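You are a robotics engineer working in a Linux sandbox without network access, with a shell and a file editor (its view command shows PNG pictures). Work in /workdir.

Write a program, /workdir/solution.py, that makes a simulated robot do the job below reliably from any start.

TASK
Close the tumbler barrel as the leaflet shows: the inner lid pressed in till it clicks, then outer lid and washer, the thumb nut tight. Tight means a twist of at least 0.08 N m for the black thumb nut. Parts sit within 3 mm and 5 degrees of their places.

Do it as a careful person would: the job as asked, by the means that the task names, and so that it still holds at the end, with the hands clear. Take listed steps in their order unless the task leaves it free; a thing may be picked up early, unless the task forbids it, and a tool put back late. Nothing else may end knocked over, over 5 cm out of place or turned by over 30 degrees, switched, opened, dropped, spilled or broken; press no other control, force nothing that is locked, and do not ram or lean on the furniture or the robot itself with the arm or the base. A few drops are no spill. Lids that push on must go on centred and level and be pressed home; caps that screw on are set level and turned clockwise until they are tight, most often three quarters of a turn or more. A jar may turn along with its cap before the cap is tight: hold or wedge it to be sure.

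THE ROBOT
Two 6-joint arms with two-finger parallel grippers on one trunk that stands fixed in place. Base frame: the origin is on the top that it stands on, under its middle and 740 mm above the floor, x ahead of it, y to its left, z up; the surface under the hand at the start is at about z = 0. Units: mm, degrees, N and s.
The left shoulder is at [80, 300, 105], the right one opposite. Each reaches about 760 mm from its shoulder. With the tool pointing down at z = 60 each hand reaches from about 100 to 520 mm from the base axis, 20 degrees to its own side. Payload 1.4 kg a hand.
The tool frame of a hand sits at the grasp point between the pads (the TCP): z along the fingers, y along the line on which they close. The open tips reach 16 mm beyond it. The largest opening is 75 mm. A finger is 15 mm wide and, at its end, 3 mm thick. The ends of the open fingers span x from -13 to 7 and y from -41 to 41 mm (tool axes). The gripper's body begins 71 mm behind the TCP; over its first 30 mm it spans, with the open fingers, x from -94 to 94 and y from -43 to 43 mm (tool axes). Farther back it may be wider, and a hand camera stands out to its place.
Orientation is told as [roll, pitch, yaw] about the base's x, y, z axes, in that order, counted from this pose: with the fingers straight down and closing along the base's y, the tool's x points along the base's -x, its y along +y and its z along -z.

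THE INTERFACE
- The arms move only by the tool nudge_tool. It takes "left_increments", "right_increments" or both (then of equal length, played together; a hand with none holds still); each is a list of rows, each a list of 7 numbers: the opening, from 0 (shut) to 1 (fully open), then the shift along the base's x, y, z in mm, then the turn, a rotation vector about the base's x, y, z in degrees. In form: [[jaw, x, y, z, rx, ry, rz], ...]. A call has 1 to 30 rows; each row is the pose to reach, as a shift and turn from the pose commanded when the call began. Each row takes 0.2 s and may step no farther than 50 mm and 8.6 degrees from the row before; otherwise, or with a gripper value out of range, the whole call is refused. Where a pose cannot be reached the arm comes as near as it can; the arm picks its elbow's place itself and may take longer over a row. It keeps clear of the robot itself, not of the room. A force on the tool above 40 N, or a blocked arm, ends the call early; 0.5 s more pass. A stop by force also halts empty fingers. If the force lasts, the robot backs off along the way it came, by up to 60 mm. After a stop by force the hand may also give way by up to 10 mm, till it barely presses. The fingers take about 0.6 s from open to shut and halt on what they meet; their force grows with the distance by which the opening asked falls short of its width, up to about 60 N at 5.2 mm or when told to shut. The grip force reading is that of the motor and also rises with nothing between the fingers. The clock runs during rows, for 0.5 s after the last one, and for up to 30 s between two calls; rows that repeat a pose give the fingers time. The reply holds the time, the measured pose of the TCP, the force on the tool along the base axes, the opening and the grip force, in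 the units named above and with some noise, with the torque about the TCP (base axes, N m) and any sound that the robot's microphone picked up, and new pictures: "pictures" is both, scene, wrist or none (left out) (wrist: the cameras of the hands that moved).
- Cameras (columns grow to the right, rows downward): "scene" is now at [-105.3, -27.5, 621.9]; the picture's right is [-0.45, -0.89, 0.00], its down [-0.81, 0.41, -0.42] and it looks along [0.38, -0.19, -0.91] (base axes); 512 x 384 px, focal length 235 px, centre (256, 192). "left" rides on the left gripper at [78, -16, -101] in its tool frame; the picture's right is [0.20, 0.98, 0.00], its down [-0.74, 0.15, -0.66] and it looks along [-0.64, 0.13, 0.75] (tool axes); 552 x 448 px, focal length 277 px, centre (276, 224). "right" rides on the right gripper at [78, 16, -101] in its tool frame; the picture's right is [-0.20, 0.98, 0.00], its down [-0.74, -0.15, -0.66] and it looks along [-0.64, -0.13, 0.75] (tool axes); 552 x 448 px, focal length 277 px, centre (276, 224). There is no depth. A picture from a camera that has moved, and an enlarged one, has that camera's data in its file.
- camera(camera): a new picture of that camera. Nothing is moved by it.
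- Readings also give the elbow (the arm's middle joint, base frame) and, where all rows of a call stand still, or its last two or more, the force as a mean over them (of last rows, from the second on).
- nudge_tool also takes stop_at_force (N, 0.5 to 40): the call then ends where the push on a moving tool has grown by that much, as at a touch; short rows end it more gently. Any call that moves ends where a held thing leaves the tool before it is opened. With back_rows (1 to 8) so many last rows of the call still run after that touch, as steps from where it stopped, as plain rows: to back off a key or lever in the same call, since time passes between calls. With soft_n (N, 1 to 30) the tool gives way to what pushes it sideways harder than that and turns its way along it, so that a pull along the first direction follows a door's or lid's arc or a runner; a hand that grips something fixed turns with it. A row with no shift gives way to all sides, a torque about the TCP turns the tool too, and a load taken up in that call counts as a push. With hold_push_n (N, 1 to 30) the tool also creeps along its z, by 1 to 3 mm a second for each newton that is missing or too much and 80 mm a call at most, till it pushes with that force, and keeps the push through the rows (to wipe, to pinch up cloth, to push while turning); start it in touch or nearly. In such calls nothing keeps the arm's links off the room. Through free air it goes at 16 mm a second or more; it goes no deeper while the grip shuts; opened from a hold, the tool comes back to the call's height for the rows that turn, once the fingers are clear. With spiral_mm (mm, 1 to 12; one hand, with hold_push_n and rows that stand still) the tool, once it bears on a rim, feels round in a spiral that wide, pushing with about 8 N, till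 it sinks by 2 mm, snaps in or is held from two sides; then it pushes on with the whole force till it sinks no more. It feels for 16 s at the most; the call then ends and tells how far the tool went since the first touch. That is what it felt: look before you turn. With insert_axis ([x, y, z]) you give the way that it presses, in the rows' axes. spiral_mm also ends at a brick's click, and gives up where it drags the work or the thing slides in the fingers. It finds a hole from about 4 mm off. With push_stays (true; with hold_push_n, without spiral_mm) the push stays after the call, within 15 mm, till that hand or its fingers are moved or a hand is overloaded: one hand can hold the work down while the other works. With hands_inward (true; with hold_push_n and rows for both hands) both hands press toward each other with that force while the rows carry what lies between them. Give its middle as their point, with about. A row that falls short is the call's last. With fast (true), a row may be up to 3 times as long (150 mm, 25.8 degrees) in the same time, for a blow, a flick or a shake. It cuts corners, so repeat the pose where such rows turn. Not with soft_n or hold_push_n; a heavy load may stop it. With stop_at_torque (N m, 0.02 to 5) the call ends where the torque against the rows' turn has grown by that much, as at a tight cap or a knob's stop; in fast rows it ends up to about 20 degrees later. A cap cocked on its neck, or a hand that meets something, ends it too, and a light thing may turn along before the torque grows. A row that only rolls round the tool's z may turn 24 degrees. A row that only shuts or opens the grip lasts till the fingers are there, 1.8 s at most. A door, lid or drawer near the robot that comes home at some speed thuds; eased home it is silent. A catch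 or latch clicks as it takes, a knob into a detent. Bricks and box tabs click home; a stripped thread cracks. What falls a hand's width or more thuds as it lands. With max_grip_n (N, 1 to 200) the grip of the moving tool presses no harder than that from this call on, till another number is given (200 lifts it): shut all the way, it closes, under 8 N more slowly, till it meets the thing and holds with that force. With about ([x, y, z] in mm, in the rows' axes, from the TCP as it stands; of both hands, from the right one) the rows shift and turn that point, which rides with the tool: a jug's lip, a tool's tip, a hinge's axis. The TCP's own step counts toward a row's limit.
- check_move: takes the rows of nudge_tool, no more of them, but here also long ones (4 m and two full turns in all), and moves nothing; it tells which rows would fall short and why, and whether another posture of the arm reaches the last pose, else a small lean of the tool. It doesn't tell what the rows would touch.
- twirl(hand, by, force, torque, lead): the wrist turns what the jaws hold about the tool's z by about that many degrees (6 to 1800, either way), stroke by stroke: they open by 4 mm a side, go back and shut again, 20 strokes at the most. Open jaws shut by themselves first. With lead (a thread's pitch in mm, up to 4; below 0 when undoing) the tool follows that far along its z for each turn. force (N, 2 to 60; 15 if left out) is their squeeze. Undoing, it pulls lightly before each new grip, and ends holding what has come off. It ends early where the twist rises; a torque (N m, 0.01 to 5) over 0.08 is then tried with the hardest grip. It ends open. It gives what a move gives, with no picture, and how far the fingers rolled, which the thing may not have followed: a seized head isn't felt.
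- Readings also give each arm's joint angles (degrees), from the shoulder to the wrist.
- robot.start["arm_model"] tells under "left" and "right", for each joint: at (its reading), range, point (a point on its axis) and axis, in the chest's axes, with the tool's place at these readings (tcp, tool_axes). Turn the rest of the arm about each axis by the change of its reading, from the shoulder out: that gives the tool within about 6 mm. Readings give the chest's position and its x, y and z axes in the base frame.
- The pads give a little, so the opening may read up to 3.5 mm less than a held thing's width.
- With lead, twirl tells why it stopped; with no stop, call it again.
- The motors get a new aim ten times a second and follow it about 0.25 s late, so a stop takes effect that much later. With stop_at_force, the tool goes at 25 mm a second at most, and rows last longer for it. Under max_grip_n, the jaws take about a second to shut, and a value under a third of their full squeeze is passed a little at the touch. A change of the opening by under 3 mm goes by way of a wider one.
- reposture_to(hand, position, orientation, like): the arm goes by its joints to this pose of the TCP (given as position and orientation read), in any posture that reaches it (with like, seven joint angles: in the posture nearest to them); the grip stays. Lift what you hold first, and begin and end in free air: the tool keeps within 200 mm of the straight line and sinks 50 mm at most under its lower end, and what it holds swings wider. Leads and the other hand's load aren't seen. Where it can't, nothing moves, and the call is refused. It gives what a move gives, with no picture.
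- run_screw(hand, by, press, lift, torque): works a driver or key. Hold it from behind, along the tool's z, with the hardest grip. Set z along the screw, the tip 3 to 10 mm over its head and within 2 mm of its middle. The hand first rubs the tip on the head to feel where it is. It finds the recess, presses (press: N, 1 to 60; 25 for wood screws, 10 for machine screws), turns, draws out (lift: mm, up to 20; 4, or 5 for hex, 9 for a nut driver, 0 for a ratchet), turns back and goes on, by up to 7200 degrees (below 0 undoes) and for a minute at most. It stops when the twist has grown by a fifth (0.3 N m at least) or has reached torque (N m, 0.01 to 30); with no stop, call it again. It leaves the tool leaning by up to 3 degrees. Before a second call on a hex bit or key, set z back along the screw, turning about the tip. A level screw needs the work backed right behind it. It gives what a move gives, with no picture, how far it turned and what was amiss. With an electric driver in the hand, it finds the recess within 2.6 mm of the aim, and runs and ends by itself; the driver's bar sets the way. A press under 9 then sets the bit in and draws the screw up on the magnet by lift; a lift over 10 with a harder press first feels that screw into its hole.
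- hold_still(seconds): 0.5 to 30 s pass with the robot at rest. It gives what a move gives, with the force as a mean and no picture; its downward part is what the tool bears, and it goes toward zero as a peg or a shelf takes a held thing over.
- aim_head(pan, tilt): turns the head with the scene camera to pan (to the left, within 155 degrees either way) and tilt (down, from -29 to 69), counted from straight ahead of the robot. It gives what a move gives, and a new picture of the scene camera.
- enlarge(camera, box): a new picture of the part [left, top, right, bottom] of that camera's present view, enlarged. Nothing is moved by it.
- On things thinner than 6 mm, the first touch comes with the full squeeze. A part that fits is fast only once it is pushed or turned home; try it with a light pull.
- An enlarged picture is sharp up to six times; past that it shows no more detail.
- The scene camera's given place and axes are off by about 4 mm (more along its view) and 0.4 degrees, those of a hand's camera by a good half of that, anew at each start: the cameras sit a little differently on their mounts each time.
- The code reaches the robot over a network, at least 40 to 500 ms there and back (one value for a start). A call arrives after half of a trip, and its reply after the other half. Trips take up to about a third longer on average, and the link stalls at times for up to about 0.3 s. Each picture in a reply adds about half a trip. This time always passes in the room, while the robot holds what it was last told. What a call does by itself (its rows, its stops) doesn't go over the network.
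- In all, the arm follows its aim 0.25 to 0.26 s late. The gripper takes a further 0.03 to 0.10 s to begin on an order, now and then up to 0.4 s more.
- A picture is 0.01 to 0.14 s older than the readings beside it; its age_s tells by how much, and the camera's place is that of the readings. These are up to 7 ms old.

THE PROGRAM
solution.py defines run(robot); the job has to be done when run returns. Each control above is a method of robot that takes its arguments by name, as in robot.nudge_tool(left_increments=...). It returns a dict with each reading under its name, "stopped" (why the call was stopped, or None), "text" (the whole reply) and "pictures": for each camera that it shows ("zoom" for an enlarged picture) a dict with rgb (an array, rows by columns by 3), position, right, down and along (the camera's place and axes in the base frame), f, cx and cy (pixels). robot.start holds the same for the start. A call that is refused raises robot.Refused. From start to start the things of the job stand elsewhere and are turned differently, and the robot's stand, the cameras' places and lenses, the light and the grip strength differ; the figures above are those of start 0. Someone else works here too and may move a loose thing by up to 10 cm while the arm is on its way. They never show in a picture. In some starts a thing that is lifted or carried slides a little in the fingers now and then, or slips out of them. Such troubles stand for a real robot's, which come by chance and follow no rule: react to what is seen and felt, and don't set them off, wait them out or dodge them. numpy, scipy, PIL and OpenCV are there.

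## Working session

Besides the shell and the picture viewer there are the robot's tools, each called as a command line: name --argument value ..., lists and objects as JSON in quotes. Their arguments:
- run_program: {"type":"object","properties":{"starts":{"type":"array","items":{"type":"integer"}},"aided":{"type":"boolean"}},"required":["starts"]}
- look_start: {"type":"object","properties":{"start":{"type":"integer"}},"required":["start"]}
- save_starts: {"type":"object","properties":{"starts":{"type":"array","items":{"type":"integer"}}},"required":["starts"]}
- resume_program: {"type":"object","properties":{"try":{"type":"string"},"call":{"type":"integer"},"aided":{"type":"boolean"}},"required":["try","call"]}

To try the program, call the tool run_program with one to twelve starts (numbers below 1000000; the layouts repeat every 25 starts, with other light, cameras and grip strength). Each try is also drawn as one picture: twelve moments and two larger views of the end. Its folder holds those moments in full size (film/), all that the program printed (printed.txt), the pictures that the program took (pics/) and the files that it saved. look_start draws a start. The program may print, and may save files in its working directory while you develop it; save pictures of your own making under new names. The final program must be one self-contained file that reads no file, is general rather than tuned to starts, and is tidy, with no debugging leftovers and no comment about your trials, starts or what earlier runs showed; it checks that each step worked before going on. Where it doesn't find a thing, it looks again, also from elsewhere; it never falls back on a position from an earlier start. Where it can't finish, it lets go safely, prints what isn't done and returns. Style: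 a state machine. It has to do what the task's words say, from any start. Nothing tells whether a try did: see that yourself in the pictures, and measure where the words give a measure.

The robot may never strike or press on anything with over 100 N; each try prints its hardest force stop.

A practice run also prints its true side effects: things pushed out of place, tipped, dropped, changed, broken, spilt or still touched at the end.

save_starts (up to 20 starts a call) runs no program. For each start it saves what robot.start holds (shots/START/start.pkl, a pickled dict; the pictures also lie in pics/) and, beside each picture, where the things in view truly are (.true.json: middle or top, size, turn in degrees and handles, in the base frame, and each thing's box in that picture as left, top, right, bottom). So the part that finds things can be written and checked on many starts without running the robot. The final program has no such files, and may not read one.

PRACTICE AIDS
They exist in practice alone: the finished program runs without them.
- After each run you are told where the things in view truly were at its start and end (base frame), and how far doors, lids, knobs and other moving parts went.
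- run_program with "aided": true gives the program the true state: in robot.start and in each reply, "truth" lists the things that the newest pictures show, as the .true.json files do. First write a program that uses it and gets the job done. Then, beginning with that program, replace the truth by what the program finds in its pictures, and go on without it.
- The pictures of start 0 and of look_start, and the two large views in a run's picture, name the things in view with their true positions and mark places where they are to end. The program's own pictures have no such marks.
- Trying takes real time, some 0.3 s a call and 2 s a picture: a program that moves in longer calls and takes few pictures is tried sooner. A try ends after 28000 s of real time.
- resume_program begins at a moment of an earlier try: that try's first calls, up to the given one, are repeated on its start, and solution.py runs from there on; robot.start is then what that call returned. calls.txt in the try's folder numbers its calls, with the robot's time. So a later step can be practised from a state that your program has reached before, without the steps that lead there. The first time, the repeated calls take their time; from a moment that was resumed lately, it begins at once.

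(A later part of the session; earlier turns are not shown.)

```bash
cd /workdir && cat src/a_head.py src/c_shapes.py src/d_kin.py src/f_room.py
```

```text
from collections import namedtuple

import cv2
import numpy as np
from scipy.optimize import least_squares
from scipy.spatial.transform import Rotation

UP = np.array([0.0, 0.0, 1.0])
DOWN = np.diag([-1.0, 1.0, -1.0])       # tool axes with the fingers straight down


def unit(v):
    v = np.asarray(v, float)
    return v / max(np.linalg.norm(v), 1e-12)


def norm(v):
    return float(np.linalg.norm(v))


def turn(vector):
    """Rotation matrix of a rotation vector in degrees."""
    return Rotation.from_rotvec(np.radians(vector)).as_matrix()


def turn_vector(matrix):
    return np.degrees(Rotation.from_matrix(matrix).as_rotvec())


def angle(a, b):
    return float(np.degrees(np.arctan2(norm(np.cross(a, b)), np.dot(a, b))))


def swing(a, b):
    """The shortest rotation that takes direction a to direction b."""
    return turn(unit(np.cross(a, b)) * angle(a, b))


def across(axis):
    """Two unit vectors at right angles to the axis and to each other."""
    u = unit(np.cross([0.0, 1.0, 0.0] if abs(axis[1]) < 0.9 else [1.0, 0.0, 0.0], axis))
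    return u, np.cross(axis, u)


def wrap(degrees):
    return (degrees + 180.0) % 360.0 - 180.0



# ---------------------------------------------------------------- the parts

# How a part is taken: its width there, the height of the fingertips and of the approach above that, the squeeze,
# the most that the fingers may lean when they fit it, and how far from its axis they close.
Grip = namedtuple("Grip", "width tips rise force lean off", defaults=[0.0])
INNER = Shape("inner lid", [(36.5, 7), (9, 18), (3, 44)],
              rings=[(33.25, 6.7, "all", "to red", 1), (36.55, 5.5, "far", "red", 0.7), (36.4, 0.9, "near", "red", 0.4),
                     (9, 6.6, "near", "dark", 0.6), (9, 17.4, "near", "bright", 0.6)],
              face=("steel", 14, 29, 7), solids=[(9, 7, 18), (3.7, 18, 44)], grip=Grip(18, 8, 55, 40, 20))
OUTER = Shape("outer lid", [(45.5, 8), (14, 19)],
              rings=[(45.2, 7.7, "far", "rim", 1), (45.2, 7.9, "near", "rim", 1), (13.45, 18.9, "far", "rim", 0.4),
                     (13.5, 18.85, "near", "rim", 0.5), (3.95, 18.9, "all", "dark", 0.7)],
              face=("steel", 22, 41, 8), grip=Grip(28, 8.8, 40, 40, 28))
UPTURNED = Shape("outer lid", [(45.5, 19)],
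                 rings=[(45.4, 19.2, "far", "bright", 1), (45.2, 19, "near", "bright", 0.8), (43.2, 18.9, "far", "dark", 0.8),
                        (43.1, 13.7, "far", "bright", 0.6), (10.2, 12.9, "far", "any", 1), (10.2, 13.9, "near", "any", 1)],
                 face=("steel", 16, 38, 13), slack=0.6, grip=Grip(2.5, 13, 35, 55, 20, 44.2))
WASHER = Shape("washer", [(10, 2)],
               rings=[(10, 1.5, "far", "brass", 1), (10, 0.55, "near", "brass", 1),
                      (3.25, 1.3, "near", "to brass", 0.7), (3.3, 0.7, "far", "to brass", 0.7)],
               gleam=[(9.4, 2, "all", "bright", 1), (3.8, 2, "all", "dark", 1)],
               face=("brass", 5, 8, 2), grip=Grip(19.5, -2.0, 35, 25, 14))
NUT = Shape("thumb nut", [(14.4, 14)],
            rings=[(14.1, 13.4, "far", "dark", 1), (14.1, 4.5, "near", "dark", 1), (3.35, 13.6, "all", "dark", 0.7)],
            face=("black", 5, 11, 14), sides=[(14.1, 6, 12.5, "dark", 0.5)], slack=1.0, grip=Grip(27.5, 4.5, 40, 40, 20))
STUD_TIP = Shape("stud", [(2.1, 0)], rings=[(2.1, 0, "all", "rim", 1)], slack=0.3)
STUD_TOP = 112.0
# The height of each part's foot above the barrel's: where it belongs, and where it has to find its way in.
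SEAT = {INNER: 68.0, OUTER: 74.0, WASHER: 93.0, NUT: 95.0}
ENTRY = {INNER: 80.0, OUTER: 97.0, WASHER: STUD_TOP, NUT: STUD_TOP}


def seated(shape, count):
    """The first rings of a part, at its seat on the barrel."""
    return [(r, z + SEAT[shape], *rest) for r, z, *rest in shape.rings[:count]]


BAND = [(42, 1.6, "near", "dark", 0.4), (42.35, 25.3, "near", "orange", 1), (42.15, 49.5, "near", "to orange", 1)]
MOUTH = [(42, 78.5, "far", "dark", 1)]
BARREL = Shape("barrel", [(42, 80)], BAND + MOUTH + [(32, 67.7, "far", "dark", 0.5), (37, 78.2, "far", "dark", 0.3)],
               sides=[(42, 54, 78, "dark", 1)])
WITH_INNER = Shape("barrel", [(42, 80), (9, 85), (3, STUD_TOP)], BAND + MOUTH + seated(INNER, 1),
                   sides=BARREL.sides, solids=[(3.7, 85, STUD_TOP)])
WITH_OUTER = Shape("barrel", [(45.5, 82), (14, 95), (3, STUD_TOP)], BAND + seated(OUTER, 2), solids=[(45.5, 74, 82)])
CLOSED = Shape("barrel", [(45.5, 82), (14, STUD_TOP)], WITH_OUTER.rings, solids=WITH_OUTER.solids)
AFTER = {INNER: WITH_INNER, OUTER: WITH_OUTER, WASHER: WITH_OUTER, NUT: CLOSED}      # the barrel with each part on

# ---------------------------------------------------------------- arm geometry

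ARM_AXIS = {"left": np.array([60.0, 300.0, 0.0]), "right": np.array([60.0, -300.0, 0.0])}
SHOULDER = np.array([20.0, 0.0, 105.0])
UPPER_ARM, FOREARM, FOREARM_BEND, WRIST_LINK = 264.0, 252.25, 103.76, 74.0
WRIST_TO_TCP = np.array([44.0, 0.0, 166.3])
# Joints: bearing of the arm's plane, shoulder, elbow, wrist pitch, sideways lean, roll.
JOINT_LOW = np.array([-140.0, -60.0, 26.0, -85.0, -85.0, -116.0])
JOINT_HIGH = np.array([140.0, 112.0, 170.0, 87.0, 85.0, 116.0])


def spin(axis, degrees):
    """Rotation matrices about base axis 0, 1 or 2."""
    a = np.radians(np.asarray(degrees, float))
    i, j = (axis + 1) % 3, (axis + 2) % 3
    m = np.zeros(a.shape + (3, 3))
    m[..., axis, axis] = 1
    m[..., i, i] = m[..., j, j] = np.cos(a)
    m[..., j, i], m[..., i, j] = np.sin(a), -np.sin(a)
    return m


def forward(side, joints):
    """Tool axes, TCP, and the shoulder, elbow and wrist points, for one or many sets of joints."""
    q = np.moveaxis(np.asarray(joints, float), -1, 0)
    plane = spin(2, q[0])
    shoulder = ARM_AXIS[side] + plane @ SHOULDER
    elbow = shoulder + (plane @ spin(1, q[1]))[..., 2] * UPPER_ARM
    wrist = elbow + (plane @ spin(1, q[1] + q[2] - FOREARM_BEND))[..., 0] * FOREARM
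    link = plane @ spin(1, q[1] + q[2] + q[3] - 180)
    axes = link @ spin(0, q[4]) @ spin(2, q[5]) @ DOWN
    return axes, wrist - link[..., 2] * WRIST_LINK + axes @ WRIST_TO_TCP, (shoulder, elbow, wrist)


def inverse(side, axes, tcp):
    """Joints for one or many tool poses; NaN where the arm is too short."""
    centre = tcp - axes @ WRIST_TO_TCP - ARM_AXIS[side]
    bearing = np.degrees(np.arctan2(centre[..., 1], centre[..., 0]))
    m = spin(2, -bearing) @ axes @ DOWN
    pitch = np.arctan2(m[..., 0, 2], m[..., 2, 2])
    lean = -np.degrees(np.arcsin(np.clip(m[..., 1, 2], -1, 1)))
    roll = np.degrees(np.arctan2(m[..., 1, 0], m[..., 1, 1]))
    out = np.hypot(centre[..., 0], centre[..., 1]) + WRIST_LINK * np.sin(pitch) - SHOULDER[0]
    up = centre[..., 2] + WRIST_LINK * np.cos(pitch) - SHOULDER[2]
    span = np.hypot(out, up)
    with np.errstate(invalid="ignore", divide="ignore"):
        shoulder = np.arctan2(out, up) - np.arccos((UPPER_ARM ** 2 + span ** 2 - FOREARM ** 2) / (2 * UPPER_ARM * span))
    rise = np.degrees(np.arctan2(up - UPPER_ARM * np.cos(shoulder), out - UPPER_ARM * np.sin(shoulder)))
    shoulder, arm = np.degrees(shoulder), FOREARM_BEND - rise
    return np.stack([bearing, shoulder, arm - shoulder, np.degrees(pitch) + 180 - arm, lean, roll], -1)


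def joint_room(joints):
    """Degrees to the nearest joint limit; negative beyond it or out of reach."""
    return np.nan_to_num(np.minimum(joints - JOINT_LOW, JOINT_HIGH - joints).min(-1), nan=-99.0)


def hand_balls(side, opening):
    """Balls (x, y, z, radius) in the tool frame that cover the hand and its camera."""
    y, eye = opening / 2, 16 if side == "right" else -16
    finger = [(0, y + 2, 11, 5), (-2, y + 6, -6, 10), (-6, y + 12, -28, 16), (-10, y + 17, -52, 22),
              (-45, y + 17, -62, 22), (-70, y + 17, -66, 20), (-20, 25, -85, 25), (-68, 25, -85, 26)]
    body = [(-44, 0, -120, 36), (-44, 0, -165, 45), (-44, 0, -205, 45), (-80, 0, -110, 20),
            (15, eye / 2, -125, 12), (45, eye, -115, 12), (82, eye, -104, 21)]
    return np.array(finger + [(x, -y, z, r) for x, y, z, r in finger] + body, float)


# ---------------------------------------------------------------- what stands in the way

POLE = (np.array([0.0, 0.0, 0.0]), np.array([-130.0, 0.0, 620.0]), 30.0)


def to_segment(points, a, b):
    along = np.clip(((points - a) * (b - a)).sum(-1) / ((b - a) ** 2).sum(-1), 0, 1)
    return np.linalg.norm(points - a - along[..., None] * (b - a), axis=-1)


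def to_box(points, middle, half):
    over = np.abs(points - middle) - half
    return np.linalg.norm(np.maximum(over, 0), axis=-1) + np.minimum(over.max(-1), 0)


def to_post(points, foot, radius, top):
    """Distance to an upright cylinder."""
    out, up = np.hypot(points[..., 0] - foot[0], points[..., 1] - foot[1]) - radius, points[..., 2] - top
    return np.hypot(np.maximum(out, 0), np.maximum(up, 0)) + np.minimum(np.maximum(out, up), 0)


def own_frame(points, place):
    """Points in the frame of a thing at (x, y, yaw)."""
    return (points - place * [1, 1, 0]) @ spin(2, place[2])


class Stay:
    """What is known beforehand about a part for as long as it lies still: its place and lean, and their doubts."""

    def __init__(self, shape, pose, doubt, level):
        self.level = level
        self.values = np.r_[pose.at(shape.shoulder), 0, 0]
        self.doubts = np.array([doubt, doubt, 0.4, 0.15, 0.15] if level else [doubt, doubt, 8, 30, 30])


class Room:
    """The things on the table, as far as they are known."""

    def __init__(self):
        self.leaflet = self.board = None
        self.parts, self.stays = {}, {}
        self.stale = set()              # parts that are no longer where they were last seen
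        self.rib = None                 # where the washer lay
        self.misses = []                # places where a part was taken to be, and was not
        self.barrel = BARREL            # its shape with what has been put on it
        self.heard = ""

    @property
    def clicked(self):
        """Whether the inner lid has been heard to click in, and not to pop out again."""
        return self.heard.rfind("snap") > self.heard.rfind("pop")

    def rebuild(self, shape):
        """Notes that a part has become one with the barrel."""
        self.parts[shape], self.stays[shape] = self.parts.pop(self.barrel), self.stays.pop(self.barrel)
        self.barrel = shape

    def forget(self, shape):
        """Notes that a part is not where it was taken to be."""
        if shape is self.barrel:
            self.stale.add(shape)
        else:
            self.misses.append((shape, self.parts.pop(shape).foot))

    def knows(self, shape):
        return shape in self.parts and shape not in self.stale or shape is OUTER and UPTURNED in self.parts

    def often_missed(self, shape, pose):
        return sum(missed is shape and norm(foot - pose.foot) < 15 for missed, foot in self.misses) > 1

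    def on_barrel(self, pose):
        barrel = self.parts.get(self.barrel)
        return barrel is not None and pose.foot[2] > 50 and norm((pose.foot - barrel.foot)[:2]) < 55

    def put(self, shape, pose, doubt=50.0):
        """Notes a new resting place of a part."""
        past = float(self.past_board(pose.foot))
        flat = past < -0.6 * shape.radius - 6 or past > shape.radius + 6
        on_rib = shape is WASHER and self.on_rib(pose)
        ground = RIB_TOP if on_rib else self.ground(pose.foot)
        upright = angle(pose.axis, UP) < (25 if shape is WASHER else 5) and abs(pose.foot[2] - ground) < 6
        level = on_rib or flat and (upright or shape is self.barrel)
        if level:
            pose = Sighting([*pose.at(shape.shoulder / 2)[:2], ground], UP, pose.support)
        self.parts[shape], self.stays[shape] = pose, Stay(shape, pose, doubt, level)
        self.stale.discard(shape)
        if on_rib:
            self.rib = pose.foot

    def update(self, shape, pose):
        """Notes a better measure of a part that has not been moved far."""
        if self.stays[shape].level and angle(pose.axis, UP) < 4:
            pose = Sighting(pose.at(shape.shoulder) - UP * shape.shoulder, UP, pose.support)
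        self.parts[shape] = pose
        return pose

    def block_fixtures(self, view):
        """Hides the leaflet, the pole and the arms' feet in a picture."""
        if self.leaflet is not None:
            corners = [(x, y, z) for x in (-214, 214) for y, z in ((-98, 2), (55, 270), (98, 2))]
            view.block(laid_out(np.array(corners, float), self.leaflet[None])[0])
        view.block(balls=[(*(POLE[1] * t), 44 if t == 0 else 20) for t in np.linspace(0, 0.8, 40)])
        for axis in ARM_AXIS.values():
            view.block(axis + grid([-36, 36], [-98, 98], [4]), [(*axis[:2], z, 45) for z in (30, 70, 110)])

    def to_leaflet(self, points):
        if self.leaflet is None:
            return np.full(points.shape[:-1], 1e3)
        x, y, z = np.moveaxis(own_frame(points, self.leaflet), -1, 0)
        section = np.max([0.5 * z - 0.866 * (y + 96.5), 0.988 * (y - 98) + 0.155 * z, z - 266], 0)
        return np.where(section > 0, np.hypot(section, np.maximum(np.abs(x) - 210, 0)),
                        np.maximum(section, np.abs(x) - 210))

    def past_board(self, points):
        """How far points lie outside the board's outline; negative inside."""
        if self.board is None:
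            return np.full(np.shape(points)[:-1], 1e3)
        return to_box(own_frame(np.asarray(points), self.board)[..., :2], 0, BOARD_HALF)

    def ground(self, points):
        return np.where(self.past_board(points) < 0, BOARD_TOP, 0.0)

    def rested(self, shape, pose, eye):
        """Moves a sighting along the line of sight till the part rests on what is under it."""
        sight = pose.at(shape.shoulder) - eye
        for _ in range(2):
            under = np.concatenate([circle(pose, shape.radius * part, 0) for part in (0.3, 0.6, 0.9)])
            gap = np.sort(under[:, 2] - self.ground(under))[1]
            if shape is WASHER and self.on_rib(pose):
                gap = pose.foot[2] - RIB_TOP
            pose = Sighting(pose.foot - sight * gap / sight[2], pose.axis, pose.support, pose.seen)
        return pose

    def on_rib(self, pose):
        return (self.board is not None and pose.foot[2] < 2 * RIB_TOP
                and norm(np.abs(own_frame(pose.foot, self.board)[:2]) - RIB_PLACE) < 20)

    def hints(self, shape):
        """Where a part is likely to lie."""
        if shape is not WASHER or self.board is None:
            return []
        return laid_out(grid(*np.outer(RIB_PLACE, [-1, 1]), [RIB_TOP]), self.board[None])[0]

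    def could_lie(self, shape, pose):
        """Whether a sighting on the table is to be believed."""
        return (self.to_fixtures(pose.at(10)) > 0 and min(norm(pose.foot - axis) for axis in ARM_AXIS.values()) < 620
                and (shape is not WASHER or angle(pose.axis, UP) < 30) and not self.often_missed(shape, pose))

    def free_spots(self, shape):
        """Flat places between the things on the table where a part can be set down."""
        corners = [*ARM_AXIS.values(), *(part.foot for part in self.parts.values() if part.foot[2] < 50)]
        corners += list(laid_out(grid(*np.outer(BOARD_HALF, [-1, 1]), [0]), self.board[None])[0])
        table = cv2.convexHull(np.array(corners, np.float32)[:, :2].copy())
        spots = grid(*(np.arange(low, high, 25.0) for low, high in WORK_AREA.T), [0])
        spots[:, 2] = self.ground(spots)
        free = (np.abs(self.past_board(spots)) > shape.radius + 8) & (self.to_things(spots, (shape,)) > shape.radius + 18)
        return [spot for spot in spots[free] if cv2.pointPolygonTest(table, (spot[0], spot[1]), True) > shape.radius]

    def to_ground(self, points):
        over_board = np.hypot(np.maximum(self.past_board(points), 0), np.maximum(points[..., 2] - BOARD_TOP, 0))
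        return np.minimum(points[..., 2], over_board)

    def to_fixtures(self, points):
        distance = np.minimum(self.to_leaflet(points), to_segment(points, *POLE[:2]) - POLE[2])
        distance = np.minimum(distance, to_post(points, POLE[0], 48, 20))
        for axis in ARM_AXIS.values():
            distance = np.minimum(distance, to_post(points, axis, 45, 140))
            distance = np.minimum(distance, to_box(points, axis, [38, 100, 8]))
        return distance

    def to_things(self, points, ignore=()):
        distance = self.to_fixtures(points)
        if self.rib is not None and WASHER not in ignore:
            distance = np.minimum(distance, to_post(points, self.rib, 16, RIB_TOP))
        for shape, part in self.parts.items():
            if shape not in ignore:
                for radius, top in shape.bulk:
                    rise = radius * np.hypot(*part.axis[:2])
                    distance = np.minimum(distance, to_post(points, part.at(top), radius, part.at(top)[2] + rise))
        return distance
```

```bash
cd /workdir && cat src/g_arm.py
```

```text
# ---------------------------------------------------------------- moving an arm

FULL_OPENING = 75.0
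LINK_BALLS = 10
TIP = 15.0                              # the fingertips lie this far beyond the TCP
PARKED = {"left": np.array([0.0, -25, 85, 85, 0, -50]), "right": np.array([0.0, -25, 85, 85, 0, 50])}
STIFFNESS = np.array([80.0, 80.0, 80.0, 40.0, 40.0, 15.0])      # of the joints, N m per radian
# What may be amiss in the readings: six joint offsets, the wrist's sag, and a shift.
ERROR_SIZES = np.array([0.7, 1.3, 1.3, 3.5, 1.5, 3.0, 0.8, 7.0, 7.0, 4.0])
USUAL_ERRORS = np.array([0, 0, 0, 0, 0, 0, -1.8, 0, 0, 0])


class Trouble(Exception):
    """A step did not work out."""


class Arm:
    """Moves one arm by where its tool truly is: the readings are corrected by what its camera has seen."""

    def __init__(self, robot, side, room):
        self.robot, self.side, self.room = robot, side, room
        self.reading = robot.start
        self.first_joints = self.joints
        self.opening = FULL_OPENING
        self.errors = USUAL_ERRORS.copy()
        self.margin = 40.0
        self.chance = np.random.default_rng(0)
        self.load = None
        self.aim = self.read_pose       # the command, counted from the last reading in free air

    # -- readings and their errors

    def read(self, name):
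        return np.array(self.reading[f"{self.side}_{name}"], float)

    @property
    def read_pose(self):
        return Rotation.from_euler("xyz", self.read("orientation"), degrees=True).as_matrix() @ DOWN, self.read("position")

    @property
    def joints(self):
        return inverse(self.side, *self.read_pose)

    def bent(self, joints, errors):
        true = joints + errors[:6]
        true[..., 3] += errors[6] * np.radians(joints[..., 1:4].sum(-1) - 180)
        return true

    def shift(self, errors):
        """The readings are about right where the arm began."""
        return (errors[7:10] + forward(self.side, self.first_joints)[1]
                - forward(self.side, self.bent(self.first_joints, errors))[1])

    def pose(self, joints=None, errors=None):
        """The true tool axes and TCP."""
        errors = self.errors if errors is None else errors
        axes, tcp, _ = forward(self.side, self.bent(self.joints if joints is None else joints, errors))
        return axes, tcp + self.shift(errors)

    def joints_for(self, axes, tcp):
        true = inverse(self.side, axes, tcp - self.shift(self.errors))
        joints = true
        for _ in range(3):
            joints = joints + true - self.bent(joints, self.errors)
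        return joints

    # -- keeping clear

    def balls(self, joints, opening=None):
        """Middles and radii of balls that cover the links (the first LINK_BALLS of them), the hand and its load."""
        axes, tcp = self.pose(joints)
        shoulder, elbow, wrist = (p[..., None, :] for p in forward(self.side, joints)[2])
        hand = hand_balls(self.side, opening or max(self.opening, float(self.read("grip_width"))))
        if self.load is not None:
            shape, held = self.load
            hand = np.vstack([hand, np.column_stack([circle(held, shape.radius - 5, shape.shoulder / 2, 8), np.full(8, 7.0)])])
        t = np.linspace(0, 1, LINK_BALLS // 2)[:, None]
        middles = [shoulder + (elbow - shoulder) * t, elbow + (wrist - elbow) * t,
                   tcp[..., None, :] + np.einsum("...ij,kj->...ki", axes, hand[:, :3])]
        return np.concatenate(middles, -2), np.r_[35, 35, 35, 45, 55, 55, 50, 45, 42, 42, hand[:, 3]]

    def clearance(self, joints, ignore=(), opening=None, ground=True):
        """The least gap between the arm with its load and anything else, for one or many sets of joints."""
        points, radii = self.balls(np.nan_to_num(joints), opening)
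        own = to_segment(points[..., LINK_BALLS:, :], points[..., :1, :], points[..., 4:5, :]) - 25 - radii[LINK_BALLS:]
        points, radii = points[..., 3:, :], radii[3:]
        distance = self.room.to_things(points, (*ignore, self.load and self.load[0]))
        other = ARM_AXIS["left" if self.side == "right" else "right"]
        distance = np.minimum(distance, to_box(points, other + [70, 0, 300], [220, 60, 300]))
        if ground:
            distance = np.minimum(distance, self.room.to_ground(points))
        return np.minimum(own.min(-1), (distance - radii).min(-1))

    def plan(self, goal):
        """Joints to pass on a short way to the goal that keeps clear of everything, and the load level."""
        start = self.joints
        need = min(0.6 * self.margin, self.clearance(np.array([start, goal])).min() - 3)
        t = np.linspace(0, 1, 10)[:, None]

        def rate(vias, t=t):
            ends = np.concatenate([np.tile(start, (len(vias), 1, 1)), vias, np.tile(goal, (len(vias), 1, 1))], 1)
            way = (ends[:, :-1, None] * (1 - t) + ends[:, 1:, None] * t).reshape(len(vias), -1, 6)
            gap = self.clearance(way)
            steps = np.linalg.norm(np.diff(way, axis=1) * [5, 5, 4, 3, 3, 1.5], axis=-1)
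            lack = np.maximum(self.margin - gap, 0) + 8 * np.maximum(need + 2 - gap, 0)
            if self.load is not None:
                lack += 15 * np.linalg.norm((self.pose(way)[0] @ self.load[1].axis)[..., :2], axis=-1)
            return (steps * (1 + 0.3 * (lack[:, 1:] + lack[:, :-1]))).sum(1), gap.min(1)

        best = np.array([start + (goal - start) * k / 3 for k in (1, 2)])
        cost, gap = (x[0] for x in rate(best[None], np.linspace(0, 1, 20)[:, None]))
        if gap > min(self.margin, need + 1 + 0.3 * self.margin * (need >= 0.6 * self.margin)):
            return [goal]
        lifted = np.array([np.r_[end[0], PARKED[self.side][1:5], end[5]] for end in (start, goal)])
        for spread in (0, 20, 12, 25, 8, 5, 12, 3, 2):
            if spread:
                vias = best + self.chance.normal(0, spread, (90, 2, 6)) * [1, 0.7, 0.7, 0.7, 0.5, 1.5]
            else:
                vias = np.array([start, goal]) + (lifted - [start, goal]) * self.chance.random((90, 2, 1))
            vias = np.clip(vias, JOINT_LOW + 1, JOINT_HIGH - 1)
            costs = rate(vias)[0]
            if costs.min() < cost:
                best, cost = vias[costs.argmin()], costs.min()
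        if rate(best[None], np.linspace(0, 1, 30)[:, None])[1][0] < need:
            raise Trouble(f"the {self.side} arm has no free way")
        return [*best, goal]

    # -- moving

    def play(self, rows, **options):
        """Runs rows of (shift, turn) and gives the reason for a stop, if any."""
        jaw = min(max(self.opening / FULL_OPENING, 0.0), 1.0)
        increments = [[jaw, *map(float, row)] for row in rows]
        self.reading = self.robot.nudge_tool(**{self.side + "_increments": increments}, **options)
        self.room.heard += str(self.reading.get("heard") or "")
        stopped = self.reading["stopped"]
        self.aim = self.read_pose if stopped else (turn(rows[-1][3:]) @ self.aim[0], self.aim[1] + rows[-1][:3])
        return stopped

    def poses_between(self, start, goal, pace):
        """Read poses on the straight way by the joints, a row apart; the last one is repeated."""
        for count in range(1, 200):
            axes, tcp, _ = forward(self.side, np.linspace(start, goal, count + 1))
            turns = turn_vector(axes[1:] @ axes[:-1].transpose(0, 2, 1))
            if np.linalg.norm(np.diff(tcp, axis=0), axis=1).max() <= pace and np.linalg.norm(turns, axis=1).max() <= 7.5:
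                break
        return [*zip(axes[1:], tcp[1:]), (axes[-1], tcp[-1])]

    def follow(self, poses, **options):
        """Through read poses, one a row."""
        from_axes, origin = self.read_pose
        for first in range(0, len(poses), 30):
            part = poses[first:first + 30]
            stopped = self.play([np.r_[tcp - origin, turn_vector(axes @ from_axes.T)] for axes, tcp in part], **options)
            if stopped:
                return stopped
            from_axes, origin = part[-1]
        return None

    def travel(self, goal, exact=True):
        """To the goal, round whatever is in the way."""
        corners = [self.joints, *self.plan(goal)]
        stopped = self.follow([pose for a, b in zip(corners, corners[1:]) for pose in self.poses_between(a, b, 35)])
        if stopped:
            raise Trouble(f"the {self.side} arm was stopped on its way: {stopped}")
        if exact and norm(self.pose()[1] - self.pose(goal)[1]) > 25:
            raise Trouble(f"the {self.side} arm fell short")
        self.aim = self.read_pose

    def set_opening(self, opening, **options):
        self.opening = opening
        return self.play([np.zeros(6)], **options)

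    def park(self):
        if np.abs(self.joints - PARKED[self.side]).max() > 4:
            self.set_opening(4.0)
            self.travel(PARKED[self.side])

    def steps_to(self, joints, start):
        """The shift and turn from a read pose to one or many sets of joints."""
        if np.min(joint_room(joints)) < -3:
            raise Trouble(f"the {self.side} arm does not reach that far")
        axes, tcp, _ = forward(self.side, joints)
        return np.concatenate([tcp - start[1], turn_vector(axes @ start[0].T)], -1)

    def step_to(self, axes, tcp):
        """The shift and turn of the readings that take the tool to a true pose."""
        return self.steps_to(self.joints_for(axes, tcp), self.read_pose)

    def nudge(self, step, pace=12.0):
        """Changes the command by a short step, in a straight line."""
        count = int(max(norm(step[:3]) / pace, norm(step[3:]) / 5)) + 1
        stopped = self.play([step * min(k / count, 1) for k in range(1, min(count + 2, 31))])
        if stopped:
            raise Trouble(f"the {self.side} arm was stopped: {stopped}")

    def move(self, axes, tcp, tolerance=1.5):
        """In a straight line through free air to a true pose, correcting for friction till it is met."""
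        for attempt in range(9):
            step = self.step_to(axes, tcp)
            if attempt and norm(step[:3]) < tolerance and norm(step[3:]) < max(tolerance, 0.6):
                break
            if attempt > 2 and norm(step[:3]) > 4 + tolerance:
                break
            self.nudge(step * (0.8 if attempt else 1))
        if norm(self.pose()[1] - tcp) > 3 + tolerance:
            raise Trouble(f"the {self.side} arm was held up")
        self.aim = self.read_pose

    def rise(self, height, up=UP):
        """Straight up by about that much, or as far as the arm reaches."""
        axes, tcp = self.pose()
        heights = np.linspace(0, max(height, 0), 13)
        within = joint_room(self.joints_for(axes[None].repeat(13, 0), tcp + np.outer(heights, up))) > -1
        self.move(axes, tcp + up * heights[max(np.r_[within, False].argmin() - 1, 0)], 3)

    def lower(self, axes, tcp, up, stride=2.5):
        """Step by step down the line through `tcp` along `up`, till there or till the tool bears on something.
        Gives the height that is left."""
        stalled = False
        for count in range(40):
            now_axes, before = self.pose()
            height = (before - tcp) @ up
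            if height < 0.3:
                break
            down = stride if stalled else min(stride, height + 0.2)
            step = self.step_to(now_axes, before - up * down)
            self.nudge(step if stalled else step + 0.7 * self.step_to(axes, tcp + up * height))
            stalled = (before - self.pose()[1]) @ up < 0.4 * down
            if not stalled:
                self.aim = self.read_pose
            elif norm(self.aim[1] - self.read_pose[1]) > (3.5 if count > 2 else 6):
                break
        return float((self.pose()[1] - tcp) @ up)

    def leading(self, joints, force):
        """The joints to command so that the soft arm, held at these joints, pushes with this force."""
        shifts = self.pose(joints[..., None, :] + 0.01 * np.eye(6))[1] - self.pose(joints)[1][..., None, :]
        return joints + np.degrees(shifts / np.radians(0.01) / 1000 @ force / STIFFNESS)

    def push(self, force, line=None, pace=4.0):
        """Bears with this force on what the tool touches, keeping to a line (tool axes, a point) if one is given."""
        joints = self.joints
        if line is not None:
            way = unit(force)
            joints = self.joints_for(line[0], line[1] + way * ((self.pose()[1] - line[1]) @ way))
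        self.nudge(self.steps_to(self.leading(joints, force), self.aim), pace)

    def sink(self, axes, tcp, up, force):
        """Pushes down the line through `tcp` till the tool goes no farther. Gives the height that is left."""
        for _ in range(12):
            before = self.pose()[1]
            self.push(-up * force, (axes, tcp))
            if (before - self.pose()[1]) @ up < 0.6 or (self.pose()[1] - tcp) @ up < -8:
                break
        return float((self.pose()[1] - tcp) @ up)

    def rub(self, axes, tcp, up, force):
        """Bearing on an edge, slides to and fro across the line through `tcp` till the tool sinks.
        Gives the point on the new line."""
        top = self.pose()[1] @ up
        for k in range(10):
            self.push(-up * force, (axes, tcp + turn(up * 144 * k) @ across(up)[0] * (2.4 + 0.2 * k)), 1.5)
            off = self.pose()[1] - tcp
            if (tcp + off) @ up < top - 1.5:
                return tcp + off - up * (off @ up)
        return tcp

    def ease(self):
        """Takes all push away."""
        if norm(self.aim[1] - self.read_pose[1]) > 1:
            self.push(np.zeros(3))
```

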